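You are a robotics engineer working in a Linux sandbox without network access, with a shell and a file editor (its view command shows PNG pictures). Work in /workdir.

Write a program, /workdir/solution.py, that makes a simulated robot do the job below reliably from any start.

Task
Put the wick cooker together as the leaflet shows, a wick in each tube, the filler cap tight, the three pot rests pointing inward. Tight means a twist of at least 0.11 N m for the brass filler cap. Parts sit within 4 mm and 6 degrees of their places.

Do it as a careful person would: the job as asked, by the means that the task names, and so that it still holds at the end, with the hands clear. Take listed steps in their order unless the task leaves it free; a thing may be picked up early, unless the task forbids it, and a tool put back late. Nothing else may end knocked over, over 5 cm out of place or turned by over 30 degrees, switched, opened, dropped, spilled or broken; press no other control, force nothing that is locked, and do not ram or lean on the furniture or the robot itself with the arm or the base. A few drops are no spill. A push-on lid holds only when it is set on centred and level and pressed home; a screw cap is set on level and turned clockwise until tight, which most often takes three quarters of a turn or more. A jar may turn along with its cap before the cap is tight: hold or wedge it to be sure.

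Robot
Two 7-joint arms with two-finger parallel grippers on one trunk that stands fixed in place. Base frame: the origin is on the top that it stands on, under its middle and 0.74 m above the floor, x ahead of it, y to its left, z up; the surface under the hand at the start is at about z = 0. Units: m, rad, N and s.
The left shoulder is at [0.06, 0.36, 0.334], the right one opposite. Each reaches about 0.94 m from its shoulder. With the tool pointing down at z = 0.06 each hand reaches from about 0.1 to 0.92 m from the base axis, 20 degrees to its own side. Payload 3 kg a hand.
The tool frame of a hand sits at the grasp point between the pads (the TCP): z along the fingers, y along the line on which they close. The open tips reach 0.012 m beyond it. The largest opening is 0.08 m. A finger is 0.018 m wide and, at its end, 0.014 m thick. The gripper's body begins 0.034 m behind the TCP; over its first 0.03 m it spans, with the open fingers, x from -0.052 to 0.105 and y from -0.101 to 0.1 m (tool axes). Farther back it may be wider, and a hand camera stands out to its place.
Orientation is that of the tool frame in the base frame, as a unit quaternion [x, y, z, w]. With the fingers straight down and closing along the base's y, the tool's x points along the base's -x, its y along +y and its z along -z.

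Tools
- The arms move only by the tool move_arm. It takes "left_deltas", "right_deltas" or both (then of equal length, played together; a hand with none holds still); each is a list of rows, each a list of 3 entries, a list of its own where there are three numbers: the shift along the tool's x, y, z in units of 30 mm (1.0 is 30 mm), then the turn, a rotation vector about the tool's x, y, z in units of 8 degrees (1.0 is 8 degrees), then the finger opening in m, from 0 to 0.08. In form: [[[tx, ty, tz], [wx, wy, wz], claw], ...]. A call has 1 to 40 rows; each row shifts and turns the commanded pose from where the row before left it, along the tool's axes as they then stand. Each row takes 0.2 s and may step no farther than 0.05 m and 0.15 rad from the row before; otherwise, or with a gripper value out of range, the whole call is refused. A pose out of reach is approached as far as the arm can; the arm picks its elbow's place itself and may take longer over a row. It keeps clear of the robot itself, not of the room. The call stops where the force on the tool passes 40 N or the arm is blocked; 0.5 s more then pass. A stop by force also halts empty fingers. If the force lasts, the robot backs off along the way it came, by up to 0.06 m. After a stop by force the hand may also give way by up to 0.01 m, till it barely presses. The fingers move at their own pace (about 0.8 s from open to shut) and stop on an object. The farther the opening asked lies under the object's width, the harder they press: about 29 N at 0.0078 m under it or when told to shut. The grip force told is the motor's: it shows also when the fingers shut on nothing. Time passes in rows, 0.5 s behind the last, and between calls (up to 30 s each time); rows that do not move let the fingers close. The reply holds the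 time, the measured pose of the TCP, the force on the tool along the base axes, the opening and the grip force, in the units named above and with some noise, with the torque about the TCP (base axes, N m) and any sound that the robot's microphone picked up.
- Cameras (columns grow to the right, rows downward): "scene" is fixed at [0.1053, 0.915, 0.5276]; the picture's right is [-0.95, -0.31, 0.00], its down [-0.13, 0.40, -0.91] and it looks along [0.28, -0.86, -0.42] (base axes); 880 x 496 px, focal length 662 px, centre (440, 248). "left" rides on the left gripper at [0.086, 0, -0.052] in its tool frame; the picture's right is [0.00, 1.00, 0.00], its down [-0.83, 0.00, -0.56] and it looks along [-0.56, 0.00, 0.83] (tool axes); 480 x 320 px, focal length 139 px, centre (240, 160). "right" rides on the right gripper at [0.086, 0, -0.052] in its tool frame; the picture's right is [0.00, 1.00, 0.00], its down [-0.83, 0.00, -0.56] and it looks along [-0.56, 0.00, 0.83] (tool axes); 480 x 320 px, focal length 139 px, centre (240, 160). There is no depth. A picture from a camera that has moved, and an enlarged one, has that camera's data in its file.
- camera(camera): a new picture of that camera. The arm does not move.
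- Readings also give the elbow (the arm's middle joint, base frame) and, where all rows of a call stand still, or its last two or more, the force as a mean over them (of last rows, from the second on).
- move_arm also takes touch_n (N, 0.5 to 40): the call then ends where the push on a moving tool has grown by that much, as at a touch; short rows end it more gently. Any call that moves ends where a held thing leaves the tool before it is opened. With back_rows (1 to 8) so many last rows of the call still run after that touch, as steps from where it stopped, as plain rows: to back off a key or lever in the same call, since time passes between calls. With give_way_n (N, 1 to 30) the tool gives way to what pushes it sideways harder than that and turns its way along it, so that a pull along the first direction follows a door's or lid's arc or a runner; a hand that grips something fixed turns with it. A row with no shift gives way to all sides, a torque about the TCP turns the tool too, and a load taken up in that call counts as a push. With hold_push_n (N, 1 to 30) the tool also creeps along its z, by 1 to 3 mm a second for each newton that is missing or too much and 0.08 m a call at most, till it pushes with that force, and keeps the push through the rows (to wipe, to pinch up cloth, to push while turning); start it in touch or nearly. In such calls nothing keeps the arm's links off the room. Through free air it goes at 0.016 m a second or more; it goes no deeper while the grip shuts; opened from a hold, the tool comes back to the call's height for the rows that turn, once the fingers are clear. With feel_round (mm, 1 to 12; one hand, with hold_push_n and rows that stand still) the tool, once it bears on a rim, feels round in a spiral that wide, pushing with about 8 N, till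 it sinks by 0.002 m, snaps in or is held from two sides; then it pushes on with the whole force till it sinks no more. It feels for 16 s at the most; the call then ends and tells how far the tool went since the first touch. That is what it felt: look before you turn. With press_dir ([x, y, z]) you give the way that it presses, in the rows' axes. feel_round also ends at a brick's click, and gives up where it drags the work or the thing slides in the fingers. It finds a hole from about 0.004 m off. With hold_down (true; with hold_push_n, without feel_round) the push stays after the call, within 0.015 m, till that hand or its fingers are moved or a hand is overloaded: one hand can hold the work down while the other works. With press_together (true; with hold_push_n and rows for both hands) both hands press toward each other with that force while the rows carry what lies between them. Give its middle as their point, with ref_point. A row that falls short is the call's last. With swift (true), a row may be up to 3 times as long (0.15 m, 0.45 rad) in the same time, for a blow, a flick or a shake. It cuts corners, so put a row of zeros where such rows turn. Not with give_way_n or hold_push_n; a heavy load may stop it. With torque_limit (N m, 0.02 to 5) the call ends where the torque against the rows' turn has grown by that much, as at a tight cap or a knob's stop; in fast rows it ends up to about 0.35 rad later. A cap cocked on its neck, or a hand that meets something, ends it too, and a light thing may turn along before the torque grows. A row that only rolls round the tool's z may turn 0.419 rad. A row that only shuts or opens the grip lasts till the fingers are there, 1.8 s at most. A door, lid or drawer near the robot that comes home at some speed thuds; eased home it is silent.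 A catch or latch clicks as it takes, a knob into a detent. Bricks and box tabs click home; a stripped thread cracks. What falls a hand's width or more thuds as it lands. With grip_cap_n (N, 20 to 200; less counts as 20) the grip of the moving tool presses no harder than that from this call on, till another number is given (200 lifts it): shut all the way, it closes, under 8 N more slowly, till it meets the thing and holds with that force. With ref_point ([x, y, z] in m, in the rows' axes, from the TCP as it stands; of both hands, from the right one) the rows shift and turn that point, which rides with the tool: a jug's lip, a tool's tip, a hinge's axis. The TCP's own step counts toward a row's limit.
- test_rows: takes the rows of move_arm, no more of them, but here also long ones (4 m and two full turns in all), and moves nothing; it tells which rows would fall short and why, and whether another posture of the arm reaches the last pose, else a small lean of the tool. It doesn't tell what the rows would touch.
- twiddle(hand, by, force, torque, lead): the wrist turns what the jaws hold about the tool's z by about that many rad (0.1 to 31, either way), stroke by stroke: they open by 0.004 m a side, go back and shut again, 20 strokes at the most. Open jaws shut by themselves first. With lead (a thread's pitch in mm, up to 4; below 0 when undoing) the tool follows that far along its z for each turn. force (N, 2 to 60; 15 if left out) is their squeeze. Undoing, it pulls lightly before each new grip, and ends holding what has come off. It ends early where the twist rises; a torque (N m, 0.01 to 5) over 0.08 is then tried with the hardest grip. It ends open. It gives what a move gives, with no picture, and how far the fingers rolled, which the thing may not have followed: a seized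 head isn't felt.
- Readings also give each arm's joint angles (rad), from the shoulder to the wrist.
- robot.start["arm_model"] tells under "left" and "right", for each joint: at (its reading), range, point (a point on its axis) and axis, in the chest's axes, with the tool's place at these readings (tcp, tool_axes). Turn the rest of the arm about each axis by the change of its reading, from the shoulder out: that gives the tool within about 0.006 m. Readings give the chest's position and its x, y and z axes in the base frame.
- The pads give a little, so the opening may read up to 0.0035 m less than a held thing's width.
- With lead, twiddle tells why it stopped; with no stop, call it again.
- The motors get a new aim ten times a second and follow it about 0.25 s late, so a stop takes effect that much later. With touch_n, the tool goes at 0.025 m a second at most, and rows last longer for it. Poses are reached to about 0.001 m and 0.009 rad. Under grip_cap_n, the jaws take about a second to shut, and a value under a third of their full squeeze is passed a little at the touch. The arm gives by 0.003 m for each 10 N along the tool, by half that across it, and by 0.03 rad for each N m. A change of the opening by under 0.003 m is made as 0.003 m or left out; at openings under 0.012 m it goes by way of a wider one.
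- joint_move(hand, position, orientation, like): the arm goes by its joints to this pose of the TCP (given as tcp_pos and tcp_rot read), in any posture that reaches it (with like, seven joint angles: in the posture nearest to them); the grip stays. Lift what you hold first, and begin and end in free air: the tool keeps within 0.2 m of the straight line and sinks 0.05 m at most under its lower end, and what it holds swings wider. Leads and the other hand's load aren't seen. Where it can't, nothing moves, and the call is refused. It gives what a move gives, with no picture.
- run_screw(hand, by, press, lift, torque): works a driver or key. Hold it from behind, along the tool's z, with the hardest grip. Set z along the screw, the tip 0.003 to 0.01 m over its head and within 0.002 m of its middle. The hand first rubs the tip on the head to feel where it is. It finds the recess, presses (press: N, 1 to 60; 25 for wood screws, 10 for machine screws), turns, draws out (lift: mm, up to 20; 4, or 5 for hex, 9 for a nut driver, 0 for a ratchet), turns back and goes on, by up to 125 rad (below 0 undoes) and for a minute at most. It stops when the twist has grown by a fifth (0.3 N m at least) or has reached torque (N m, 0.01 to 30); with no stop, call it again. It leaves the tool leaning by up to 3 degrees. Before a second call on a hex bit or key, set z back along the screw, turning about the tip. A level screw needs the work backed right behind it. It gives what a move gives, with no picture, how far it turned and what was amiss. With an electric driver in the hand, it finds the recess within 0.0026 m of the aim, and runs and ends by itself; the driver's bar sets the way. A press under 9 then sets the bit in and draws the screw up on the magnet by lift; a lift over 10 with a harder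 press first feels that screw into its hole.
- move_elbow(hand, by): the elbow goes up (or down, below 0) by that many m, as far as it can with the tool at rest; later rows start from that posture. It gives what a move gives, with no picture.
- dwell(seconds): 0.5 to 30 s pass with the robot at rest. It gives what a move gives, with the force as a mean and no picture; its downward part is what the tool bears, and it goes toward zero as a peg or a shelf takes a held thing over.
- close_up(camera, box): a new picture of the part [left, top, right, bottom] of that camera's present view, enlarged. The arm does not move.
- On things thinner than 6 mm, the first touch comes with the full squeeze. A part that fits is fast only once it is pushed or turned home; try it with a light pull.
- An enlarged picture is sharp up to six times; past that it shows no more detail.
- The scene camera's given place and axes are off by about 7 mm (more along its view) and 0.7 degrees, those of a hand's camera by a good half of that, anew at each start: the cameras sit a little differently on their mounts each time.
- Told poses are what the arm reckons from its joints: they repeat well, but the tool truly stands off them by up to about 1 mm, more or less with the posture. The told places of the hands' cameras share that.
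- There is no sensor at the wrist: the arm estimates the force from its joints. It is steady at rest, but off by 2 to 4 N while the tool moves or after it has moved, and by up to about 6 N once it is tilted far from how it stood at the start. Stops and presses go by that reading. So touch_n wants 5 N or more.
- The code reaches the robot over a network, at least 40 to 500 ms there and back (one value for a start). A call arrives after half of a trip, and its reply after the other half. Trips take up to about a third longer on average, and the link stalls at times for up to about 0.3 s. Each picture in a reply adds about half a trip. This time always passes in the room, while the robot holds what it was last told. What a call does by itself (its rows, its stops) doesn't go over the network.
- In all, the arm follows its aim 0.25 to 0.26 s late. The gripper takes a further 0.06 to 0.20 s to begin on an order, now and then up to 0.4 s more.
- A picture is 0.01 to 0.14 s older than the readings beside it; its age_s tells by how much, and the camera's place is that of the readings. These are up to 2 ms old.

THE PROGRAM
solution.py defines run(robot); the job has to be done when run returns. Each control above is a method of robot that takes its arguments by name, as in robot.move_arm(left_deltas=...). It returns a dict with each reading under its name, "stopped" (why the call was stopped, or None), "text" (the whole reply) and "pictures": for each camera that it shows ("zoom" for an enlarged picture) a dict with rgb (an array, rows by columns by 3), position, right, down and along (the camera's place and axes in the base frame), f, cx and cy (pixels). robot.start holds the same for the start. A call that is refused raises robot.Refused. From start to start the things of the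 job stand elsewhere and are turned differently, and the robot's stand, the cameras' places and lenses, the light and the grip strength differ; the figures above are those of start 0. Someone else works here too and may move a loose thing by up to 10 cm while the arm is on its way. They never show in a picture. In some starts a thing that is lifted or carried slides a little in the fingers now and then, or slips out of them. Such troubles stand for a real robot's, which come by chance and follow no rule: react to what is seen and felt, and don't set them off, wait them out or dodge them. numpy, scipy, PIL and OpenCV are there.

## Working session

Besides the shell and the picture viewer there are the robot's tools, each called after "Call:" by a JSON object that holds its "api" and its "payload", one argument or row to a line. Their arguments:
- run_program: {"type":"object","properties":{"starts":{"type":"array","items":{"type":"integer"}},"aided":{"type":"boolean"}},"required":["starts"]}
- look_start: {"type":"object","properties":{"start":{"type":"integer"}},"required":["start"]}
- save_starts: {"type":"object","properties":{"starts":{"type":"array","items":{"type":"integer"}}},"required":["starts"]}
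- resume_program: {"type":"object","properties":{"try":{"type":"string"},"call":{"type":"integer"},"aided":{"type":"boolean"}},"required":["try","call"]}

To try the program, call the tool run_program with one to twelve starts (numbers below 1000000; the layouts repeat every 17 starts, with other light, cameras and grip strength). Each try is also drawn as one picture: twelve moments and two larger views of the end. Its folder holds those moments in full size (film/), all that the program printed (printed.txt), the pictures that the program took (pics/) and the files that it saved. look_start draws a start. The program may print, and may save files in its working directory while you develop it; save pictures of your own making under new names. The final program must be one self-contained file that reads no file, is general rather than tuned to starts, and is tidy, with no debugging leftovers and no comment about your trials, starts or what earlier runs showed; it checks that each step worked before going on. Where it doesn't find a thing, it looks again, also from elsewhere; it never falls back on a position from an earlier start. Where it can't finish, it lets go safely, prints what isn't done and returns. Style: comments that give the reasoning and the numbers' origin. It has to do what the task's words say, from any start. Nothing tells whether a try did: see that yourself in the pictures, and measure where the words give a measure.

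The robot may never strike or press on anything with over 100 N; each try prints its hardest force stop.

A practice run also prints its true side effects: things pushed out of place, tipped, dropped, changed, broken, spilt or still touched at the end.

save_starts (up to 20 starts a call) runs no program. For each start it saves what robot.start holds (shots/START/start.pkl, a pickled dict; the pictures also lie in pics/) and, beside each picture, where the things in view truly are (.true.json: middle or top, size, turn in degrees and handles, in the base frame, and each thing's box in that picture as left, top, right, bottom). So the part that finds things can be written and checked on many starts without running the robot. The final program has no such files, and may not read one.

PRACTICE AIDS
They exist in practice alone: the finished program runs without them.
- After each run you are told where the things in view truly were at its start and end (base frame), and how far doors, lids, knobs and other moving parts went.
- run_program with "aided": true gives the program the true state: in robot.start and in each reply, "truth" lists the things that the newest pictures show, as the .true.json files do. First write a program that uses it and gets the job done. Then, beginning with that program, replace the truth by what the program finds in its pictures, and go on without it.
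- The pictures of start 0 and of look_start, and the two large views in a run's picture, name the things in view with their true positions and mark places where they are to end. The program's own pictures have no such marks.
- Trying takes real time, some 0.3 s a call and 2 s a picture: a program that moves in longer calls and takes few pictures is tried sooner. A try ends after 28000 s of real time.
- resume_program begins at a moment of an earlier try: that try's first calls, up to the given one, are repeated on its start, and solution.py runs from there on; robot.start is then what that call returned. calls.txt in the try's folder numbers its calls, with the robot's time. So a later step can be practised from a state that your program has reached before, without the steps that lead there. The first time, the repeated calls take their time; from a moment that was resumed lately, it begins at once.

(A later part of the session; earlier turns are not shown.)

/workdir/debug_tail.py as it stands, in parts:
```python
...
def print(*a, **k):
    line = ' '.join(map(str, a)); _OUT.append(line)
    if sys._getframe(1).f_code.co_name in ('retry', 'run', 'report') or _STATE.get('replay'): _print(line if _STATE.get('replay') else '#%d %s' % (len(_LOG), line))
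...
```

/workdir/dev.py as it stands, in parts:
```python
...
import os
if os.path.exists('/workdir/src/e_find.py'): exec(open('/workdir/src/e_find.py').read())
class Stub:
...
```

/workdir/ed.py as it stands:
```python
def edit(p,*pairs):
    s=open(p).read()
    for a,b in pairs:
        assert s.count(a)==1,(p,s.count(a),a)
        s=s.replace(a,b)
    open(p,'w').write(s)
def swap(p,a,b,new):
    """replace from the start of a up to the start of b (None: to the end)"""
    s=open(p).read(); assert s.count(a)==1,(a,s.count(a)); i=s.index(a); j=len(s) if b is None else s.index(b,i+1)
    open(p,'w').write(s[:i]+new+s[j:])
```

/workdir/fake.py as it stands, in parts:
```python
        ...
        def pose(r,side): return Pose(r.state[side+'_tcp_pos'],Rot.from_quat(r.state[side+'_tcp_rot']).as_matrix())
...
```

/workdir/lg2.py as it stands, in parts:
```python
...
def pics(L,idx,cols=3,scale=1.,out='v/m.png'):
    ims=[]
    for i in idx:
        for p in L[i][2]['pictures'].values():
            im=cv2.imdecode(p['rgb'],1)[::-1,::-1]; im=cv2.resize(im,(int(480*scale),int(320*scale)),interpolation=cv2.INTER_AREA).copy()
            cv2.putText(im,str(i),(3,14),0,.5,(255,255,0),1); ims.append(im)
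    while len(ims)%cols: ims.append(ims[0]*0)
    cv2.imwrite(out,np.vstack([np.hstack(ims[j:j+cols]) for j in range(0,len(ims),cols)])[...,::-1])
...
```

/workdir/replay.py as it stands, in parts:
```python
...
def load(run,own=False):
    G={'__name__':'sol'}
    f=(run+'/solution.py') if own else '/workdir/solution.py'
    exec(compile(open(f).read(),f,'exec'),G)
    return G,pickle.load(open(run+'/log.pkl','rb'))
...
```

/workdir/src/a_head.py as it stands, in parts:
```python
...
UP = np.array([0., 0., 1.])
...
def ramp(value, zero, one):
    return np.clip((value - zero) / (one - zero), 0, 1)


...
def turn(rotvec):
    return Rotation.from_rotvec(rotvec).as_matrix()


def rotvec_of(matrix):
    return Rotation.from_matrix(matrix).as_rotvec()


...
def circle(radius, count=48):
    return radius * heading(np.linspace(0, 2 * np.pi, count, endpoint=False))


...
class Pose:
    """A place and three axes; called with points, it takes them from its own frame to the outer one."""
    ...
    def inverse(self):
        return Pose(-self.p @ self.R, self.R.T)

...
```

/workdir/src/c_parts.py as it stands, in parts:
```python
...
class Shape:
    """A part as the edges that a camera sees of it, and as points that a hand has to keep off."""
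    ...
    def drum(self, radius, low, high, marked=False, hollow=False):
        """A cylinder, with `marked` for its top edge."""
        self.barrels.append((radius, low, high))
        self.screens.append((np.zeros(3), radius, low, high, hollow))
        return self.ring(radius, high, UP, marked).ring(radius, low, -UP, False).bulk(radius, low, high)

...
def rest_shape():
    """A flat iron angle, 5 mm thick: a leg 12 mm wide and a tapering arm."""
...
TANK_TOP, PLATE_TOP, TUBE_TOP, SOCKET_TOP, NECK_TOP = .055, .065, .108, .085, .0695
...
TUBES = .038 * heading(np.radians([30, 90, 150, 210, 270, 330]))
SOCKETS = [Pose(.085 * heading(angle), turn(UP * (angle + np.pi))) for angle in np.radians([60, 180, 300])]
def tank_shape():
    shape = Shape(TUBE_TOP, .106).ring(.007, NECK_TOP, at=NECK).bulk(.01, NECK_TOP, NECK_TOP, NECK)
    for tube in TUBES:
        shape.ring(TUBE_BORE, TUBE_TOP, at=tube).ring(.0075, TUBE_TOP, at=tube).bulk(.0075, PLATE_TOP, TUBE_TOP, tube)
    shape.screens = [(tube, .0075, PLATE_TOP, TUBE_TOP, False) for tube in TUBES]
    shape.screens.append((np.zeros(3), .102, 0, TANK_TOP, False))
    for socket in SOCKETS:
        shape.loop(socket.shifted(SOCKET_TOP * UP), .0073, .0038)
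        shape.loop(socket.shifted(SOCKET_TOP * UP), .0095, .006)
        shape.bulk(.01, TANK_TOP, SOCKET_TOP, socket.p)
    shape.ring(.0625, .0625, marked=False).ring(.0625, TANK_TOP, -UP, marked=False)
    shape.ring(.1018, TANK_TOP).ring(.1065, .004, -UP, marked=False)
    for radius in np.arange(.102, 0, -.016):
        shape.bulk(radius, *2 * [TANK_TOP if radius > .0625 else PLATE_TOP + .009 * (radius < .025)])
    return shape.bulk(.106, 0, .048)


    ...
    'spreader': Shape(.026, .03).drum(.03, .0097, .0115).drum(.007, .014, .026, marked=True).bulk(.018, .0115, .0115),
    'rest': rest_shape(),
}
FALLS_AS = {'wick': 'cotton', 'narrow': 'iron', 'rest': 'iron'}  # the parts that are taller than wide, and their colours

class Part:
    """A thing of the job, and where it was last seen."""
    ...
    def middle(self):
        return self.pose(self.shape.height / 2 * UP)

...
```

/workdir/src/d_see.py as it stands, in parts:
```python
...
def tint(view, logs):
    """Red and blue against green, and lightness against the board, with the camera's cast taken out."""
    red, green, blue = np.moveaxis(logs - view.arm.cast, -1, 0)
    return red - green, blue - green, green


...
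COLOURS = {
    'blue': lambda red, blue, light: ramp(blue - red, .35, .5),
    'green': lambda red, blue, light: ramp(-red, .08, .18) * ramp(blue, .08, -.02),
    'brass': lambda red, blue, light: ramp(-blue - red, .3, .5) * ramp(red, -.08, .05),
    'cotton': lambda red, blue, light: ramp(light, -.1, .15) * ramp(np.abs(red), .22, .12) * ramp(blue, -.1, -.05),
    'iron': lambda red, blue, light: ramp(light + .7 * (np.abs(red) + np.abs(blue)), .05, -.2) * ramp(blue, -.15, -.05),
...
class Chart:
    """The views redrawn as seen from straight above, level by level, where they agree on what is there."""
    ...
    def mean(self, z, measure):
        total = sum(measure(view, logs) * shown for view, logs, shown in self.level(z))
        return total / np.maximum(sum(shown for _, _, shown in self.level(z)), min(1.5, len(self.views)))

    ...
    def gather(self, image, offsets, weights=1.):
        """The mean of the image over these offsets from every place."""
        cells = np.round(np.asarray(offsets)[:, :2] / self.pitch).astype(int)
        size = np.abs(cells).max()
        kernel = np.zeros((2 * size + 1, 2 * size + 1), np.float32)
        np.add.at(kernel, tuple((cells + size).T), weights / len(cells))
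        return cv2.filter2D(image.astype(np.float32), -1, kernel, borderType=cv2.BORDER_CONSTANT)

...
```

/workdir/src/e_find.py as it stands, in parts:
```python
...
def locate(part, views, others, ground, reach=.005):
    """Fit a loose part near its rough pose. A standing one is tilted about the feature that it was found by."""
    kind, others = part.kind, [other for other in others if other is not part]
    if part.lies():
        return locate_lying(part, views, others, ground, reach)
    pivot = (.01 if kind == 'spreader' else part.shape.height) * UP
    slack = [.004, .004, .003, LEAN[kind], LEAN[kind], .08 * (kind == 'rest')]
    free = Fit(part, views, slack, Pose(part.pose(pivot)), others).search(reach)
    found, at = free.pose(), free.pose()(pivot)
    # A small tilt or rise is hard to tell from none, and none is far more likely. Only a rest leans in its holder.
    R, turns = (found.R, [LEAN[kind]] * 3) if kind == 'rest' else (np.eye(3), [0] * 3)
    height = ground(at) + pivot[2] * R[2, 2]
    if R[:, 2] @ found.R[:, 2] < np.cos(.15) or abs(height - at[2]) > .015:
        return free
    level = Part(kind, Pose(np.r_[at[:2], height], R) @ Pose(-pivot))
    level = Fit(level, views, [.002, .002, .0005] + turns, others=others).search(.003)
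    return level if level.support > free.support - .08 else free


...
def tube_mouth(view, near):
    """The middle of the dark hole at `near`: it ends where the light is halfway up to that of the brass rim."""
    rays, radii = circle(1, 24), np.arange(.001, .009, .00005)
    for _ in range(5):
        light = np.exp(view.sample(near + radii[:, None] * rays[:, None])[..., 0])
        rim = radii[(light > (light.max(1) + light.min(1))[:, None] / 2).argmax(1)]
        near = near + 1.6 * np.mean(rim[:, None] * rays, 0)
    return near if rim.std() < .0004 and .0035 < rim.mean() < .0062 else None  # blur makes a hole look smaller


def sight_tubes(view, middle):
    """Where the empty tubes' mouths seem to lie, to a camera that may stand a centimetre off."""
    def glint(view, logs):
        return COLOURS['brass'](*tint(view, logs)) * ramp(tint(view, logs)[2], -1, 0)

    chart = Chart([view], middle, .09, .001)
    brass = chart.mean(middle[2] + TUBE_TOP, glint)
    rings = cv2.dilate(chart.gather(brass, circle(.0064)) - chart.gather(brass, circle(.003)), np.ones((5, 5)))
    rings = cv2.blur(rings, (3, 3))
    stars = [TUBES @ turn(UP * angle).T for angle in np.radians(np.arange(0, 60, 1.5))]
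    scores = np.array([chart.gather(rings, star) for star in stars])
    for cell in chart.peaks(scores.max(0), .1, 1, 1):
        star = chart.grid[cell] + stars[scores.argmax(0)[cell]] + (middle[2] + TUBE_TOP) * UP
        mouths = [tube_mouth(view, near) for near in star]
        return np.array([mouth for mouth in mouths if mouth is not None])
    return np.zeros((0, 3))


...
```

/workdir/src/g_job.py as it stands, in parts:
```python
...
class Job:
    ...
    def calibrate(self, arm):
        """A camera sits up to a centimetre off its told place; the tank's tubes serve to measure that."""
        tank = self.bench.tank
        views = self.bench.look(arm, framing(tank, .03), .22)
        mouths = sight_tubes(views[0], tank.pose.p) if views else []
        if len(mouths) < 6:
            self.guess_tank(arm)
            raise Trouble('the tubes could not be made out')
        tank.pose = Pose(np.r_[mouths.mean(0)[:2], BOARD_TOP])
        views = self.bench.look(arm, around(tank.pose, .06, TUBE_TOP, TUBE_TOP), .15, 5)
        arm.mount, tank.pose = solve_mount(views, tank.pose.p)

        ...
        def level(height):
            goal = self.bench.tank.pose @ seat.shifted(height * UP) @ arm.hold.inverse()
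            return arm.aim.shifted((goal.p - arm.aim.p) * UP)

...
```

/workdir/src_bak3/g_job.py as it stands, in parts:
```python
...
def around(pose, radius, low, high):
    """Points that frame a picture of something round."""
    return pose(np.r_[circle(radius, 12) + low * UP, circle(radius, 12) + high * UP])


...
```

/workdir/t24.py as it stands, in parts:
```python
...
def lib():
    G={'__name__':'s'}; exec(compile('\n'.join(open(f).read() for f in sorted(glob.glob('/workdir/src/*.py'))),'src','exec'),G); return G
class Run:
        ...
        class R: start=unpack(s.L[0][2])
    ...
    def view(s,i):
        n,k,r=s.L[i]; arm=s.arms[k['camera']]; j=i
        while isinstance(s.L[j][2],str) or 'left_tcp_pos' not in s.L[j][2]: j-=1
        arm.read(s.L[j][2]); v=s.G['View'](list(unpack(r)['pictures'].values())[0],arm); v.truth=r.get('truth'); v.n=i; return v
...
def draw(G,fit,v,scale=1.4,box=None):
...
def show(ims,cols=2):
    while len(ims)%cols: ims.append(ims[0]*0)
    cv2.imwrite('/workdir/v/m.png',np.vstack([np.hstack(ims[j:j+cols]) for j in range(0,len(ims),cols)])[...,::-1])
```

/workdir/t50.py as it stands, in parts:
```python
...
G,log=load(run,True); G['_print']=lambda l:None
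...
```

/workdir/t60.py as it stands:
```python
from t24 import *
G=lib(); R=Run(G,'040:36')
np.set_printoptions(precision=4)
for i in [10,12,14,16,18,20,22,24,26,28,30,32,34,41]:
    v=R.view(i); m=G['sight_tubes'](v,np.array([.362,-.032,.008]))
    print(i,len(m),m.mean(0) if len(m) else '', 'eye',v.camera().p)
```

```bash
cd /workdir; cat > t61.py <<'E'
from t24 import *
G=lib(); R=Run(G,'040:36'); globals().update({k:G[k] for k in 'Chart COLOURS tint ramp circle TUBES turn UP TUBE_TOP'.split()})
np.set_printoptions(precision=4)
print(R.arms['right'].cast)
ims=[]
for i in [12,14,24,26]:
    v=R.view(i); middle=np.array([.362,-.032,.008])
    def glint(view, logs):
        return COLOURS['brass'](*tint(view, logs)) * ramp(tint(view, logs)[2], -1, 0)
    chart = Chart([v], middle, .09, .001)
    brass = chart.mean(middle[2] + TUBE_TOP, glint)
    rings = cv2.dilate(chart.gather(brass, circle(.0064)) - chart.gather(brass, circle(.003)), np.ones((5, 5)))
    rings = cv2.blur(rings, (3, 3))
    rgb=np.clip(np.exp(chart.level(.116)[0][1])-6,0,255)
    ims.append(np.vstack([rgb,np.dstack([brass*255]*3),np.dstack([rings.clip(0,1)*255]*3)]))
cv2.imwrite('v/m.png',cv2.resize(np.hstack(ims).astype(np.uint8),None,fx=1.6,fy=1.6)[...,::-1])
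E
python t61.py
```

```text
[4.5174 4.4754 4.3581]
```

View /workdir/v/m.png

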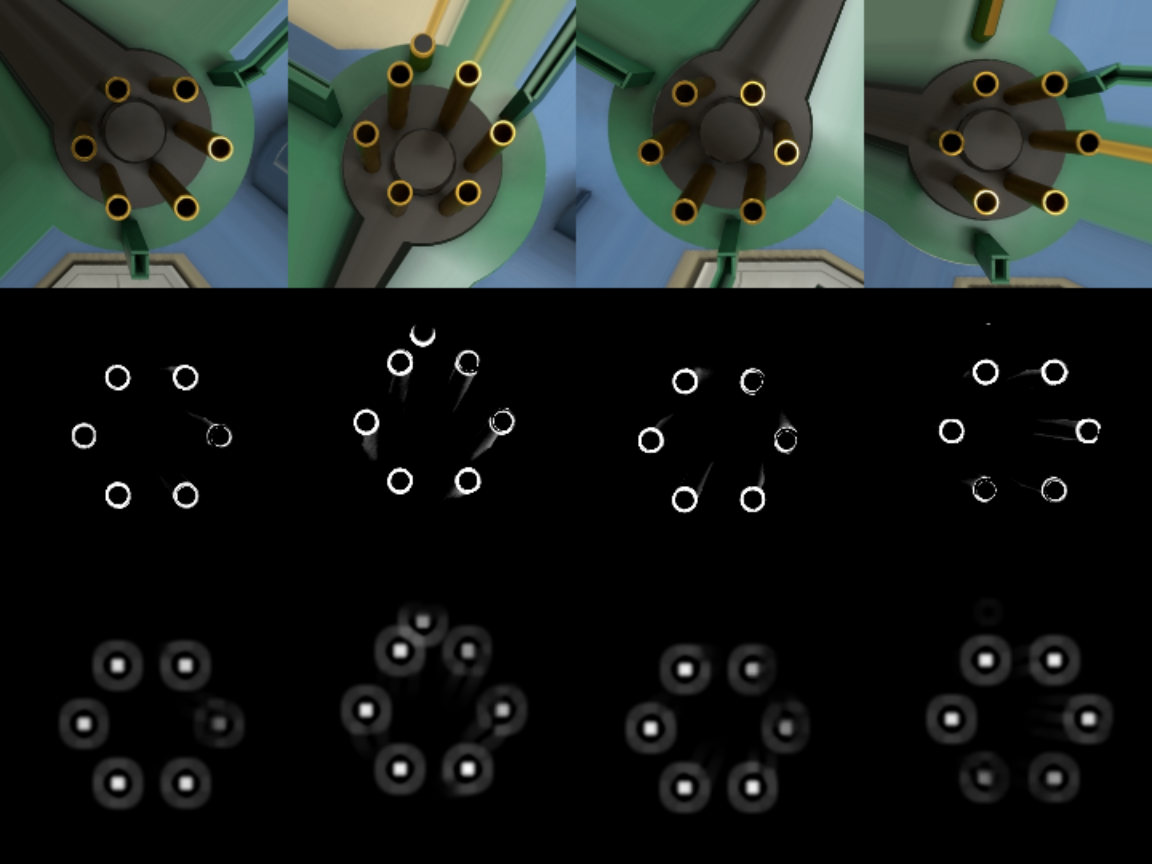

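```bash
cd /workdir; python - <<'E'
from ed import *
edit('src/e_find.py',
('''    """Where the empty tubes' mouths seem to lie, to a camera that may stand a centimetre off."""''',
 '''    """Where the empty tubes' mouths seem to lie. A camera that is 2 cm off along its view errs by 14 % in size."""'''),
('''    stars = [TUBES @ turn(UP * angle).T for angle in np.radians(np.arange(0, 60, 1.5))]
''','''    stars = [size * TUBES @ turn(UP * angle).T
             for size, angle in product((1, .93, 1.07, .86, 1.14), np.radians(np.arange(0, 60, 2)))]
'''),
('.0035 < rim.mean() < .0062','.0033 < rim.mean() < .0066'))
edit('src/g_job.py',('around(tank.pose, .06, TUBE_TOP, TUBE_TOP), .15, 5)','around(tank.pose, .07, TUBE_TOP, TUBE_TOP), .15, 5)'))
E
cat >> t60.py <<'E'
for idx in ([12,14,16,18,20],[24,26,28,30,32]):
    m,t=G['solve_mount']([R.view(i) for i in idx],np.array([.362,-.032,.008])); print(m[:3]*1000,np.degrees(m[3:]),t.p)
E
python t60.py
```

```text
10 6 [ 0.367  -0.0248  0.116 ] eye [ 0.2927 -0.0977  0.2558]
12 6 [ 0.3643 -0.0274  0.116 ] eye [ 0.3177 -0.0749  0.2477]
14 6 [ 0.3549 -0.031   0.116 ] eye [ 0.4281 -0.0601  0.248 ]
16 4 [ 0.3685 -0.0228  0.116 ] eye [0.4022 0.0365 0.2479]
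18 5 [ 0.363  -0.0317  0.116 ] eye [ 0.4357 -0.0064  0.2476]
20 6 [ 0.3671 -0.0344  0.116 ] eye [0.3055 0.0102 0.2485]
22 6 [ 0.3703 -0.0362  0.116 ] eye [0.2777 0.0266 0.2563]
24 6 [ 0.3668 -0.0332  0.116 ] eye [ 0.3099 -0.0019  0.2488]
26 6 [ 0.3609 -0.0247  0.116 ] eye [ 0.3526 -0.1043  0.2483]
28 4 [ 0.373  -0.0329  0.116 ] eye [ 0.4406 -0.0366  0.2484]
30 6 [ 0.359  -0.0376  0.116 ] eye [0.4054 0.0246 0.2483]
32 5 [ 0.3626 -0.0324  0.116 ] eye [ 0.4203 -0.0863  0.2481]
34 6 [ 0.3525 -0.0252  0.116 ] eye [ 0.444  -0.1095  0.2563]
41 6 [ 0.3632 -0.0225  0.116 ] eye [ 0.3314 -0.1268  0.2564]Traceback (most recent call last):
  File "/workdir/t60.py", line 8, in <module>
    m,t=G['solve_mount']([R.view(i) for i in idx],np.array([.362,-.032,.008])); print(m[:3]*1000,np.degrees(m[3:]),t.p)
        ~~~~~~~~~~~~~~~~^^^^^^^^^^^^^^^^^^^^^^^^^^^^^^^^^^^^^^^^^^^^^^^^^^^^^^
  File "src", line 879, in solve_mount
s.Trouble: the tubes could not be made out
```

```bash
cd /workdir; grep -n -B12 -A3 "Trying" runs/040_start34/debug.txt | cut -c1-170 | sed -n 1,75p
```

```text
248-    fit #398 measure_load rest n2 sup 1.00 d [0.0 -0.0 -0.0] [ 0.1 -0.   0.1] tilt 0.2 
249-    fit #400 see_tank tank n2 sup 0.77 d [-0.7 -0.4 -0.0] [-0.  -0.   0.1] tilt 0.0 
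250-    fit #406 sits_right rest n1 sup 0.79 d [-0.1 -0.0 2.6] [-0.1 -0.8  0.2] tilt 0.9 
251-== rest  call 407 t 796 cpu 124
252-  plan left [ 0.4547 -0.1962  0.128 ] lean -1 yaw -180
253-    fit #411 locate rest n1 sup 0.73 d [-2.7 -2.1 -1.6] [-2.  -1.7  0.3] tilt 3.1 
254-    fit #411 locate rest n1 sup 0.78 d [0.7 -1.2 -0.2] [-2.  -0.9 -0. ] tilt 4.6 
255-    fit #411 confirm rest n1 sup 0.79 d [0.1 -0.2 -0.4] [ 0.  -0.1  0.1] tilt 4.7 
256-  plan left [ 0.452  -0.1979  0.1275] lean -4 yaw -179
257-    fit #414 locate rest n2 sup 0.60 d [-0.1 0.9 0.9] [-0.3  0.1  0.2] tilt 4.7 
258-    fit #414 locate rest n2 sup 0.61 d [0.6 -1.4 0.5] [-1.1 -0.6 -0.1] tilt 5.8 
259-    fit #414 confirm rest n1 sup 0.48 d [-0.5 -0.0 0.4] [-0.2  0.2 -0. ] tilt 5.8 
260:Trying again: the pot rest is not where it was.
261-== rest  call 415 t 811 cpu 128
262-  scan [ 0.4562 -0.201   0.    ]
263-    fit #423 locate rest n3 sup 0.75 d [-2.4 -0.5 0.8] [ 0.3 -2.5  0.5] tilt 2.5 
264-    fit #423 locate rest n3 sup 0.76 d [0.1 -0.0 0.4] [ 0.1 -0.  -0.2] tilt 2.5 
265-  plan left [ 0.4523 -0.1975  0.1283] lean -2 yaw -180
266-    fit #428 locate rest n1 sup 0.75 d [-0.4 -0.7 -1.7] [-1.1 -0.7  0.4] tilt 3.3 
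267-    fit #428 locate rest n1 sup 0.78 d [0.6 -1.0 -0.2] [-1.5 -0.7 -0. ] tilt 4.5 
268-    fit #428 confirm rest n1 sup 0.79 d [0.1 -0.2 -0.4] [ 0.  -0.1  0.2] tilt 4.5 
269-  plan left [ 0.4518 -0.1979  0.1275] lean -4 yaw -179
270-    fit #431 locate rest n2 sup 0.57 d [0.0 0.9 0.8] [-0.3  0.2  0.4] tilt 4.5 
271-    fit #431 locate rest n2 sup 0.61 d [0.6 -1.4 0.6] [-1.1 -0.5 -0.2] tilt 5.6 
272-    fit #431 confirm rest n1 sup 0.49 d [-0.4 -0.0 0.3] [-0.2  0.3  0.1] tilt 5.5 
273:Trying again: the pot rest is not where it was.
274-== rest  call 432 t 846 cpu 134
275-  scan [ 0.4561 -0.2008  0.    ]
276-    fit #440 locate rest n3 sup 0.76 d [-2.4 1.1 0.3] [ 0.3 -2.5 -0.1] tilt 2.6 
277-    fit #440 locate rest n3 sup 0.76 d [0.0 0.0 0.3] [ 0. -0.  0.] tilt 2.6 
278-  plan left [ 0.452  -0.1976  0.1282] lean -3 yaw 180
279-    fit #445 locate rest n1 sup 0.73 d [-0.1 -0.7 -1.6] [-0.6 -0.6  0.9] tilt 3.2 
280-    fit #445 locate rest n1 sup 0.78 d [0.8 -1.5 -0.2] [-1.9 -0.9 -0.1] tilt 4.5 
281-    fit #445 confirm rest n1 sup 0.78 d [0.1 -0.2 -0.3] [ 0.  -0.1  0.1] tilt 4.6 
282-  plan left [ 0.4519 -0.1979  0.1275] lean -4 yaw -179
283-    fit #448 locate rest n2 sup 0.56 d [0.0 1.0 1.0] [-0.4  0.2  0.2] tilt 4.5 
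284-    fit #448 locate rest n2 sup 0.59 d [0.6 -1.4 0.6] [-1.2 -0.5 -0.2] tilt 5.7 
285-    fit #448 confirm rest n1 sup 0.48 d [-0.5 -0.1 0.2] [-0.3  0.4  0. ] tilt 5.5 
286:Trying again: the pot rest is not where it was.
287-== rest  call 449 t 879 cpu 140
288-  scan [ 0.4562 -0.2008  0.    ]
289-    fit #457 locate rest n3 sup 0.72 d [-2.6 -0.7 -0.3] [ 0.4 -2.5  0.7] tilt 2.5 
290-    fit #457 locate rest n3 sup 0.70 d [-0.0 -0.0 -0.0] [ 0.  -0.  -0.2] tilt 2.6 
291-  plan left [ 0.452  -0.1974  0.1278] lean -3 yaw -179
292-    fit #462 locate rest n1 sup 0.73 d [-0.0 -1.0 -1.1] [-0.3 -0.4  0.4] tilt 3.0 
293-    fit #462 locate rest n1 sup 0.78 d [1.0 -1.9 -0.1] [-2.3 -1.  -0.1] tilt 4.6 
294-    fit #462 confirm rest n1 sup 0.79 d [0.1 -0.1 -0.2] [ 0.  -0.   0.1] tilt 4.6 
295-  plan left [ 0.452  -0.1981  0.1276] lean -4 yaw -179
296-    fit #465 locate rest n2 sup 0.53 d [0.0 0.7 0.9] [-0.2  0.2 -0.4] tilt 4.5 
297-    fit #465 locate rest n2 sup 0.53 d [-0.0 0.0 0.7] [-0.1  0.   0.3] tilt 4.5 
298-    fit #465 confirm rest n1 sup 0.44 d [-0.0 0.3 0.0] [-0.3 -0.2  0.3] tilt 4.8 
299:Trying again: the pot rest is not where it was.
300-== rest  call 466 t 914 cpu 148
301-  scan [ 0.4557 -0.1997  0.    ]
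302-    fit #474 locate rest n3 sup 0.71 d [-2.0 0.4 -0.4] [ 0.2 -2.3  0.2] tilt 2.3 
303-    fit #474 locate rest n3 sup 0.68 d [-0.0 -0.1 -0.1] [-0.1 -0.1 -0.1] tilt 2.4 
304-  plan left [ 0.4519 -0.1973  0.1278] lean -2 yaw -180
305-    fit #479 locate rest n1 sup 0.74 d [-0.2 -0.9 -1.2] [-0.7 -0.8  0.3] tilt 3.3 
306-    fit #479 locate rest n1 sup 0.77 d [0.7 -1.2 -0.2] [-1.6 -0.8  0.2] tilt 4.5 
307-    fit #479 confirm rest n1 sup 0.78 d [0.1 -0.2 -0.4] [ 0.  -0.   0.2] tilt 4.5 
308-  plan left [ 0.4517 -0.198   0.1275] lean -4 yaw -179
309-    fit #482 locate rest n2 sup 0.54 d [0.2 1.1 -3.8] [0.  0.5 0.3] tilt 4.1 
310-    fit #482 locate rest n2 sup 0.59 d [0.7 -1.7 0.8] [-1.7 -0.8  0.3] tilt 5.7 
311-    fit #482 confirm rest n1 sup 0.47 d [-0.2 -0.1 -0.0] [-0.3  0.4 -0. ] tilt 5.6 
312:Trying again: the pot rest is not where it was.
313-== rest  call 483 t 949 cpu 155
314-  scan [ 0.4559 -0.2006  0.    ]
315-    fit #491 locate rest n3 sup 0.71 d [-2.2 1.2 -0.2] [ 0.3 -2.4  0.1] tilt 2.4 
```

```bash
cd /workdir; cat t27.py t50.py replay.py; python - <<'E'
import pickle,lg2
L=pickle.load(open('runs/040_start34/log.pkl','rb'))
lg2.pics(L,[411,414,428,431,496,499] ,3,.85) if 0 else None
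idx=[i for i in range(405,505) if not isinstance(L[i][2],str) and L[i][2].get('pictures')]
print(idx)
lg2.pics(L,[411,414]+idx[-5:-1],3,.85)
E
```

```text
"""python t27.py kinds: rerun captured locate calls with the current library"""
from t24 import *
import time
G=lib(); Pose,Part=G['Pose'],G['Part']; kinds=sys.argv[1].split(','); only=sys.argv[2] if len(sys.argv)>2 else ''
NAME={'cap':'filler cap','spreader':'spreader','wick':'cotton wick','rest':'pot rest','narrow':'narrow','wide':'wide','shield':'shield'}
rows=[]; t0=time.time()
for f in sorted(glob.glob('v/loc_*%s*.pkl'%only)):
    name=f[6:-4].replace('_',':'); r=Run(G,name)
    for c in pickle.load(open(f,'rb')):
        if c['kind'] not in kinds: continue
        views=[r.view(i) for i in c['views']]; board=Pose(*c['board'])
        ground=lambda p: .008*np.all(np.abs(board.inverse()(p)[:2])<[.15,.36])
        fit=G['locate'](Part(c['kind'],Pose(*c['pose'])),views,[Part(k,Pose(p,R)) for k,p,R in c['others']],ground,*([.003] if c['who']=='confirm' else []))
        P=fit.pose(); mid=P([.017,0,.064] if c['kind']=='rest' else [0,0,G['SHAPES'][c['kind']].height/2])
        ts=[t for i in c['views'] for t in r.true(i,NAME[c['kind']])]
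        t=min(ts,key=lambda t:np.linalg.norm(t['centre']-mid)) if ts else dict(centre=np.zeros(3),tilt=0)
        e=1000*(mid-t['centre']); tilt=np.degrees(np.arccos(min(P.R[2,2],1))); rows.append((c['kind'],np.linalg.norm(e),fit.support,abs(tilt-t['tilt'])))
        if np.linalg.norm(e)>2.2 or abs(tilt-t['tilt'])>2.5 or fit.support<.65: print(name,c['views'],c['who'],c['kind'],'sup %.2f'%fit.support,'err',e.round(1),'tilt %.0f/%s'%(tilt,t['tilt']))
for k in kinds:
    a=np.array([r[1:] for r in rows if r[0]==k]); good=(a[:,0]<3)&(a[:,2]<3)
    print(k,len(a),'good',good.sum(),'err %.2f'%a[good,0].mean(),'sup good',np.percentile(a[good,1],[0,10,50]),'bad',np.sort(a[~good,1])[::-1][:8])
print('%.0fs'%(time.time()-t0))
"""python t50.py RUN:START : capture locate and measure_load calls of a run as plain data"""
from replay import *
import glob
name=sys.argv[1]; run=glob.glob('runs/'+name.replace(':','_start'))[0]
G,log=load(run,True); G['_print']=lambda l:None
init=G['View'].__init__; made=[]
def i2(v,p,a): init(v,p,a); v.n=G['_STATE']['pic']; made.append(v.n)
G['View'].__init__=i2
loc=G['locate']; out=[]; loads=[]; job=[None]
ji=G['Job'].__init__
def j2(j,r): job[0]=j; ji(j,r)
G['Job'].__init__=j2
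def oth(others,part): return [(o.kind,o.pose.p,o.pose.R) for o in others if o is not part]
def l2(part,views,others,*a):
    b=job[0].bench
    out.append(dict(kind=part.kind,pose=(part.pose.p,part.pose.R),views=[v.n for v in views],others=oth(others,part),who=sys._getframe(1).f_code.co_name,board=(b.board.p,b.board.R),tank=(b.tank.pose.p,b.tank.pose.R)))
    return loc(part,views,others,*a)
G['locate']=l2
ml=G['Job'].measure_load
def m2(j,arm):
    d=dict(kind=arm.load.kind,side=arm.side,before=(arm.hold.p,arm.hold.R),others=oth(j.bench.things(),arm.load),id=id(arm.load)); n=len(made)
    try: ml(j,arm)
    finally: d.update(views=made[n:],after=(arm.hold.p,arm.hold.R),tool=(arm.tool.p,arm.tool.R)); loads.append(d)
G['Job'].measure_load=m2
play(G,log,int(sys.argv[2]) if len(sys.argv)>2 else None)
pickle.dump(out,open('v/loc_%s.pkl'%name.replace(':','_'),'wb')); pickle.dump(loads,open('v/load_%s.pkl'%name.replace(':','_'),'wb')); print(name,len(out),len(loads))
"""python replay.py runs/NNN_startS [own]  - replays a recorded run offline; stops where the calls differ"""
import sys,pickle,cv2,numpy as np
from geo import tile,show
class Diverged(BaseException): pass
def unpack(r):
    r=dict(r); r['pictures']={k:dict(p,rgb=cv2.imdecode(p['rgb'],1)) for k,p in r['pictures'].items()}; return r
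class Replayer:
    replay=1
    class Refused(Exception): pass
    def __init__(s,log,stop=None): s.log=log; s.i=0; s.start=unpack(log[0][2]); s.stop=stop
    def __getattr__(s,name):
        def call(**kw):
            s.i+=1
            if s.stop and s.i>s.stop: raise Diverged('stop')
            if s.i>=len(s.log): raise Diverged('end of log; next call %s'%name)
            n,k,r=s.log[s.i]
            if n!=name or (name=='joint_move' and np.linalg.norm(np.subtract(k['position'],kw['position']))>.004): raise Diverged('call %d: %s vs recorded %s'%(s.i,name,n))
            if isinstance(r,str): raise s.Refused(r)
            return unpack(r)
        return call
def load(run,own=False):
    G={'__name__':'sol'}
    f=(run+'/solution.py') if own else '/workdir/solution.py'
    exec(compile(open(f).read(),f,'exec'),G)
    return G,pickle.load(open(run+'/log.pkl','rb'))
def play(G,log,stop=None):
    try: G['run'](Replayer(log,stop))
    except Diverged as e: print('DIVERGED',e)
if __name__=='__main__':
    play(*load(sys.argv[1].rstrip('/'),len(sys.argv)>2))
[406, 411, 414, 418, 421, 423, 428, 431, 435, 438, 440, 445, 448, 452, 455, 457, 462, 465, 469, 472, 474, 479, 482, 486, 489, 491, 496, 499, 502]
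```

View /workdir/v/m.png

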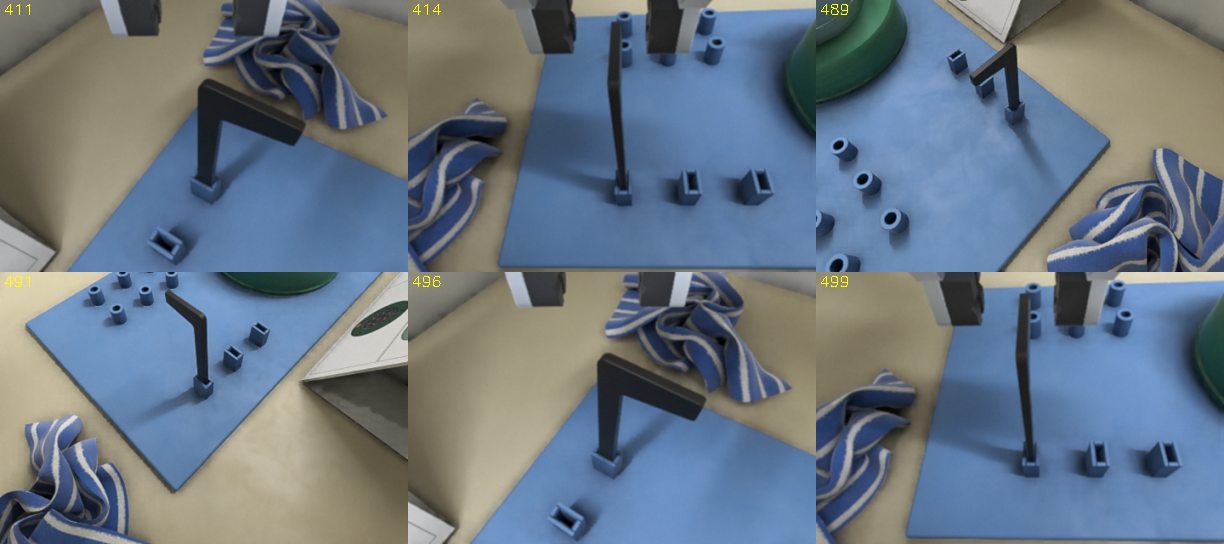

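```bash
cd /workdir; python - <<'E'
from ed import *
edit('src/g_job.py',('around(tank.pose, .07, TUBE_TOP, TUBE_TOP), .15, 5)','around(tank.pose, .072, TUBE_TOP, TUBE_TOP), .15, 5)'))
E
ls runs/040_start34 | head; (timeout 560 python t50.py 040:34 > v/o1.txt 2>&1 & timeout 560 python t50.py 040:32 > v/o2.txt 2>&1; wait); tail -2 v/o1.txt v/o2.txt
```

```text
calls.txt
debug.txt
film
film.png
log.pkl
pics
printed.txt
solution.pytail: option used in invalid context -- 2
```

```bash
cd /workdir; cat v/o1.txt v/o2.txt | tail -5; cat > t62.py <<'E'
"""python t62.py RUN:START pic : overlay the locate call whose last view is pic"""
from t24 import *
G=lib(); Pose,Part=G['Pose'],G['Part']; name=sys.argv[1]; r=Run(G,name); ims=[]
for n in map(int,sys.argv[2:]):
  for c in pickle.load(open('v/loc_%s.pkl'%name.replace(':','_'),'rb')):
    if c['views'][-1]!=n: continue
    views=[r.view(i) for i in c['views']]; board=Pose(*c['board'])
    ground=lambda p: .008*np.all(np.abs(board.inverse()(p)[:2])<[.15,.36])
    others=[Part(k,Pose(p,R)) for k,p,R in c['others']]
    fit=G['locate'](Part(c['kind'],Pose(*c['pose'])),views,others,ground,*([.003] if c['who']=='confirm' else []))
    P=fit.pose(); print(c['kind'],c['views'],fit.support,P.p*1000,np.degrees(G['rotvec_of'](P.R)),P.R[:,2]*57.3)
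    ims+=[draw(G,fit,v,1.3) for v in views]
show(ims)
E
python t62.py 040:34 414 499
```

```text
040:34 70 19
040:32 61 20
rest [411, 414] 0.6084951 [ 461.05 -205.23    8.7 ] [   6.77   -5.96 -178.92] [-4.35  3.78 57.01]
rest [496, 499] 0.6083949 [ 460.88 -205.06    8.83] [   6.63   -5.83 -178.94] [-4.26  3.7  57.02]
```

View /workdir/v/m.png

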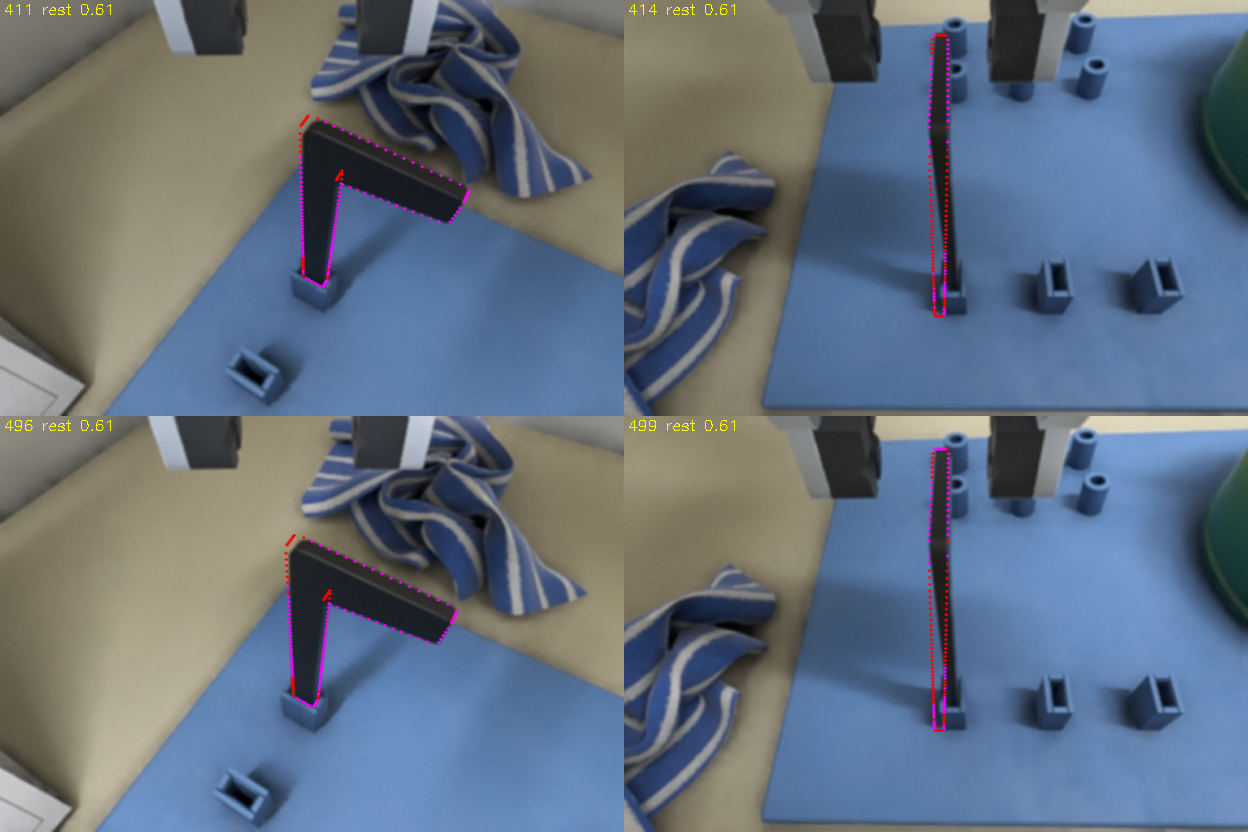

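```bash
cd /workdir; ls v/loc_* | wc -l; python t27.py rest,wick 036 | tail -12; python - <<'E'
from ed import *
edit('src/c_parts.py',
('''    shape.screens.append((np.zeros(3), .102, 0, TANK_TOP, False))
''','''    shape.screens += [(socket.p, .01, TANK_TOP, SOCKET_TOP, False) for socket in SOCKETS]
    shape.screens.append((np.zeros(3), .102, 0, TANK_TOP, False))
'''),
("""    'rest': rest_shape(),
""","""    'rest': rest_shape(),
    'holder': Shape(.025, .02).drum(.02, -.01, .025),  # wider than it is, to cover a foot that is not yet well known
"""))
edit('src/e_find.py',
('''    pivot = (.01 if kind == 'spreader' else part.shape.height) * UP
''','''    if kind in ('wick', 'rest'):  # the rim of its holder must not be taken for its foot
        others.append(Part('holder', part.pose))
    pivot = (.01 if kind == 'spreader' else part.shape.height) * UP
'''))
E
echo ----; python t27.py rest,wick 036 | tail -12; python t62.py 040:34 411 414
```

```text
15
036:30 [45, 48, 50] scan rest sup 0.63 err [-1.5 -3.9 -0.5] tilt 4/1
036:30 [45, 48, 50] scan rest sup 0.66 err [-1.2  2.5 -0.4] tilt 2/1
036:30 [45, 48, 50] scan rest sup 0.38 err [-5.  -0.1 -1.5] tilt 4/1
036:30 [45, 48, 50] scan rest sup 0.25 err [-1.5 -0.9 -0.2] tilt 2/1
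036:30 [45, 48, 50] scan rest sup 0.29 err [-3.8 -1.3 -0.8] tilt 2/1
036:30 [182] confirm wick sup 0.76 err [ 4.2 -0.4  0.2] tilt 0/0
036:30 [414] confirm rest sup 0.77 err [ 4.1  2.8 -1. ] tilt 6/3
036:30 [445] confirm rest sup 0.64 err [ 0.7 -5.7  0.8] tilt 4/3
036:30 [445, 448] confirm rest sup 0.57 err [ 0.8 -4.8  0.7] tilt 2/3
rest 222 good 118 err 1.35 sup good [0.22 0.6  0.76] bad [0.88 0.87 0.87 0.85 0.84 0.84 0.83 0.82]
wick 136 good 133 err 0.82 sup good [0.59 0.68 0.74] bad [0.83 0.76 0.73]
504s
----
Still running in the background as job /tmp/bash_jobs.1000/56b2bcac3641 (pid 11697).
```

```bash
cd /workdir; grep -n -B14 -A16 "Trying" runs/040_start33/debug.txt | cut -c1-150; echo; grep -n -B8 -A3 "seat of the pot" runs/040_start32/debug.txt | cut -c1-150 | head -40
```

```text
44-    fit #71 locate cap n3 sup 0.97 d [0.1 0.0 0.1] [-0.1  0.8 -0. ] tilt 0.8 
45-    fit #71 locate cap n3 sup 0.96 d [-0.0 -0.0 -0.1] [0. 0. 0.] tilt 0.0 
46-    fit #71 confirm cap n1 sup 0.98 d [0.0 -0.4 0.6] [-0.1  0.1 -0. ] tilt 0.2 
47-  picked call 74 w 0.0261
48-    fit #79 measure_load cap n1 sup 1.00 d [-0.1 0.1 0.6] [ 0.1  1.1 -0. ] tilt 1.2 
49-    fit #81 see_tank tank n2 sup 0.88 d [0.1 0.3 0.1] [ 0.  -0.   0.1] tilt 0.0 
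50-    fit #84 measure_load cap n1 sup 1.00 d [-0.0 0.1 0.1] [ 0.   0.2 -0. ] tilt 0.1 
51-    fit #86 see_tank tank n2 sup 0.85 d [-0.3 -0.2 0.0] [ 0. -0. -0.] tilt 0.0 
52-   STOP 88 move_arm stopped in row 8 (left hand): the force on the tool changed by as much as was asked; the commanded pose now lies on the row's l
53-    fit #91 sits_right cap n1 sup 1.00 d [0.3 0.3 -0.2] [ 0.3 -0.9  0. ] tilt 1.0 
54-    fit #96 see_tank tank n1 sup 0.68 d [0.5 -0.0 -0.2] [0.  0.  0.4] tilt 0.0 
55-   STOP 114 twiddle the twist at the wrist rose to the torque asked for
56-    fit #126 see_tank tank n2 sup 0.70 d [-0.2 -0.2 0.1] [ 0.  -0.  -0.5] tilt 0.0 
57-    fit #126 tighten cap n2 sup 0.91 d [-0.2 0.1 -0.2] [ 0.4 -0.2 -0. ] tilt 0.5 
58:Trying again: the filler cap is not screwed home.
59-== cap  call 127 t 360 cpu 23
60-    fit #130 see_tank tank n1 sup 0.80 d [0.3 -0.1 0.0] [ 0. -0.  0.] tilt 0.0 
61-   STOP 134 twiddle the twist at the wrist rose to the torque asked for
62-   STOP 136 twiddle the twist at the wrist rose to the torque asked for
63-    fit #142 see_tank tank n2 sup 0.77 d [0.2 0.7 -0.0] [-0. -0. -0.] tilt 0.0 
64-    fit #142 tighten cap n2 sup 0.79 d [-0.3 -0.1 -0.9] [ 0.3 -0.3  0. ] tilt 0.5 
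65-== wick  call 143 t 417 cpu 24
66-  plan left [ 0.3017 -0.1527  0.0658] lean -0 yaw -150
67-    fit #144 locate wick n1 sup 0.77 d [1.2 0.9 -0.5] [-0.1  0.1 -0. ] tilt 0.1 
68-    fit #144 locate wick n1 sup 0.78 d [-0.3 0.2 -0.1] [-0.  0.  0.] tilt 0.0 
69-    fit #144 confirm wick n1 sup 0.75 d [-0.0 -0.0 -0.2] [-0.1  0.  -0. ] tilt 0.1 
70-  plan left [ 0.3026 -0.1516  0.0659] lean 0 yaw -150
71-    fit #148 locate wick n2 sup 0.71 d [-0.1 0.1 1.0] [-0.  0. -0.] tilt 0.1 
72-    fit #148 locate wick n2 sup 0.68 d [0.0 -0.0 0.1] [-0.  0. -0.] tilt 0.0 
73-    fit #148 confirm wick n1 sup 0.74 d [-0.6 -0.3 0.4] [ 0.3 -0.2 -0. ] tilt 0.4 
74-    fit #151 locate wick n3 sup 0.70 d [-0.0 0.0 0.9] [-0.  0. -0.] tilt 0.0 

226-  plan right [ 0.4493 -0.3466  0.1293] lean -16 yaw -180
227-    fit #406 locate rest n2 sup 0.68 d [-0.5 -0.0 -0.1] [ 0. -4. -0.] tilt 7.9 
228-    fit #406 locate rest n2 sup 0.67 d [0.1 -0.0 0.3] [-0.  -0.1  0. ] tilt 7.9 
229-    fit #406 confirm rest n1 sup 0.55 d [-0.2 -0.2 0.3] [-0.1 -0.  -0.1] tilt 8.0 
230-    fit #409 locate rest n3 sup 0.64 d [-0.3 0.1 0.8] [-0.  0.  0.] tilt 7.9 
231-    fit #409 locate rest n3 sup 0.67 d [-2.0 1.3 0.0] [ 1.1 -2.1  0.2] tilt 9.8 
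232-    fit #409 confirm rest n1 sup 0.79 d [0.1 0.0 0.1] [-0.  -0.1  0. ] tilt 9.9 
233-  picked call 412 w 0.0049
234:Trying again: the seat of the pot rest cannot be reached with this grip.
235-== rest  call 412 t 913 cpu 118
236:Trying again: the seat of the pot rest cannot be reached with this grip.
237-== rest  call 412 t 913 cpu 118
238-   STOP 415 move_arm stopped in row 12 (right hand): the force on the tool changed by as much as was asked; the commanded pose now lies on the row
239-Trying again: the pot rest needs another grip.
```

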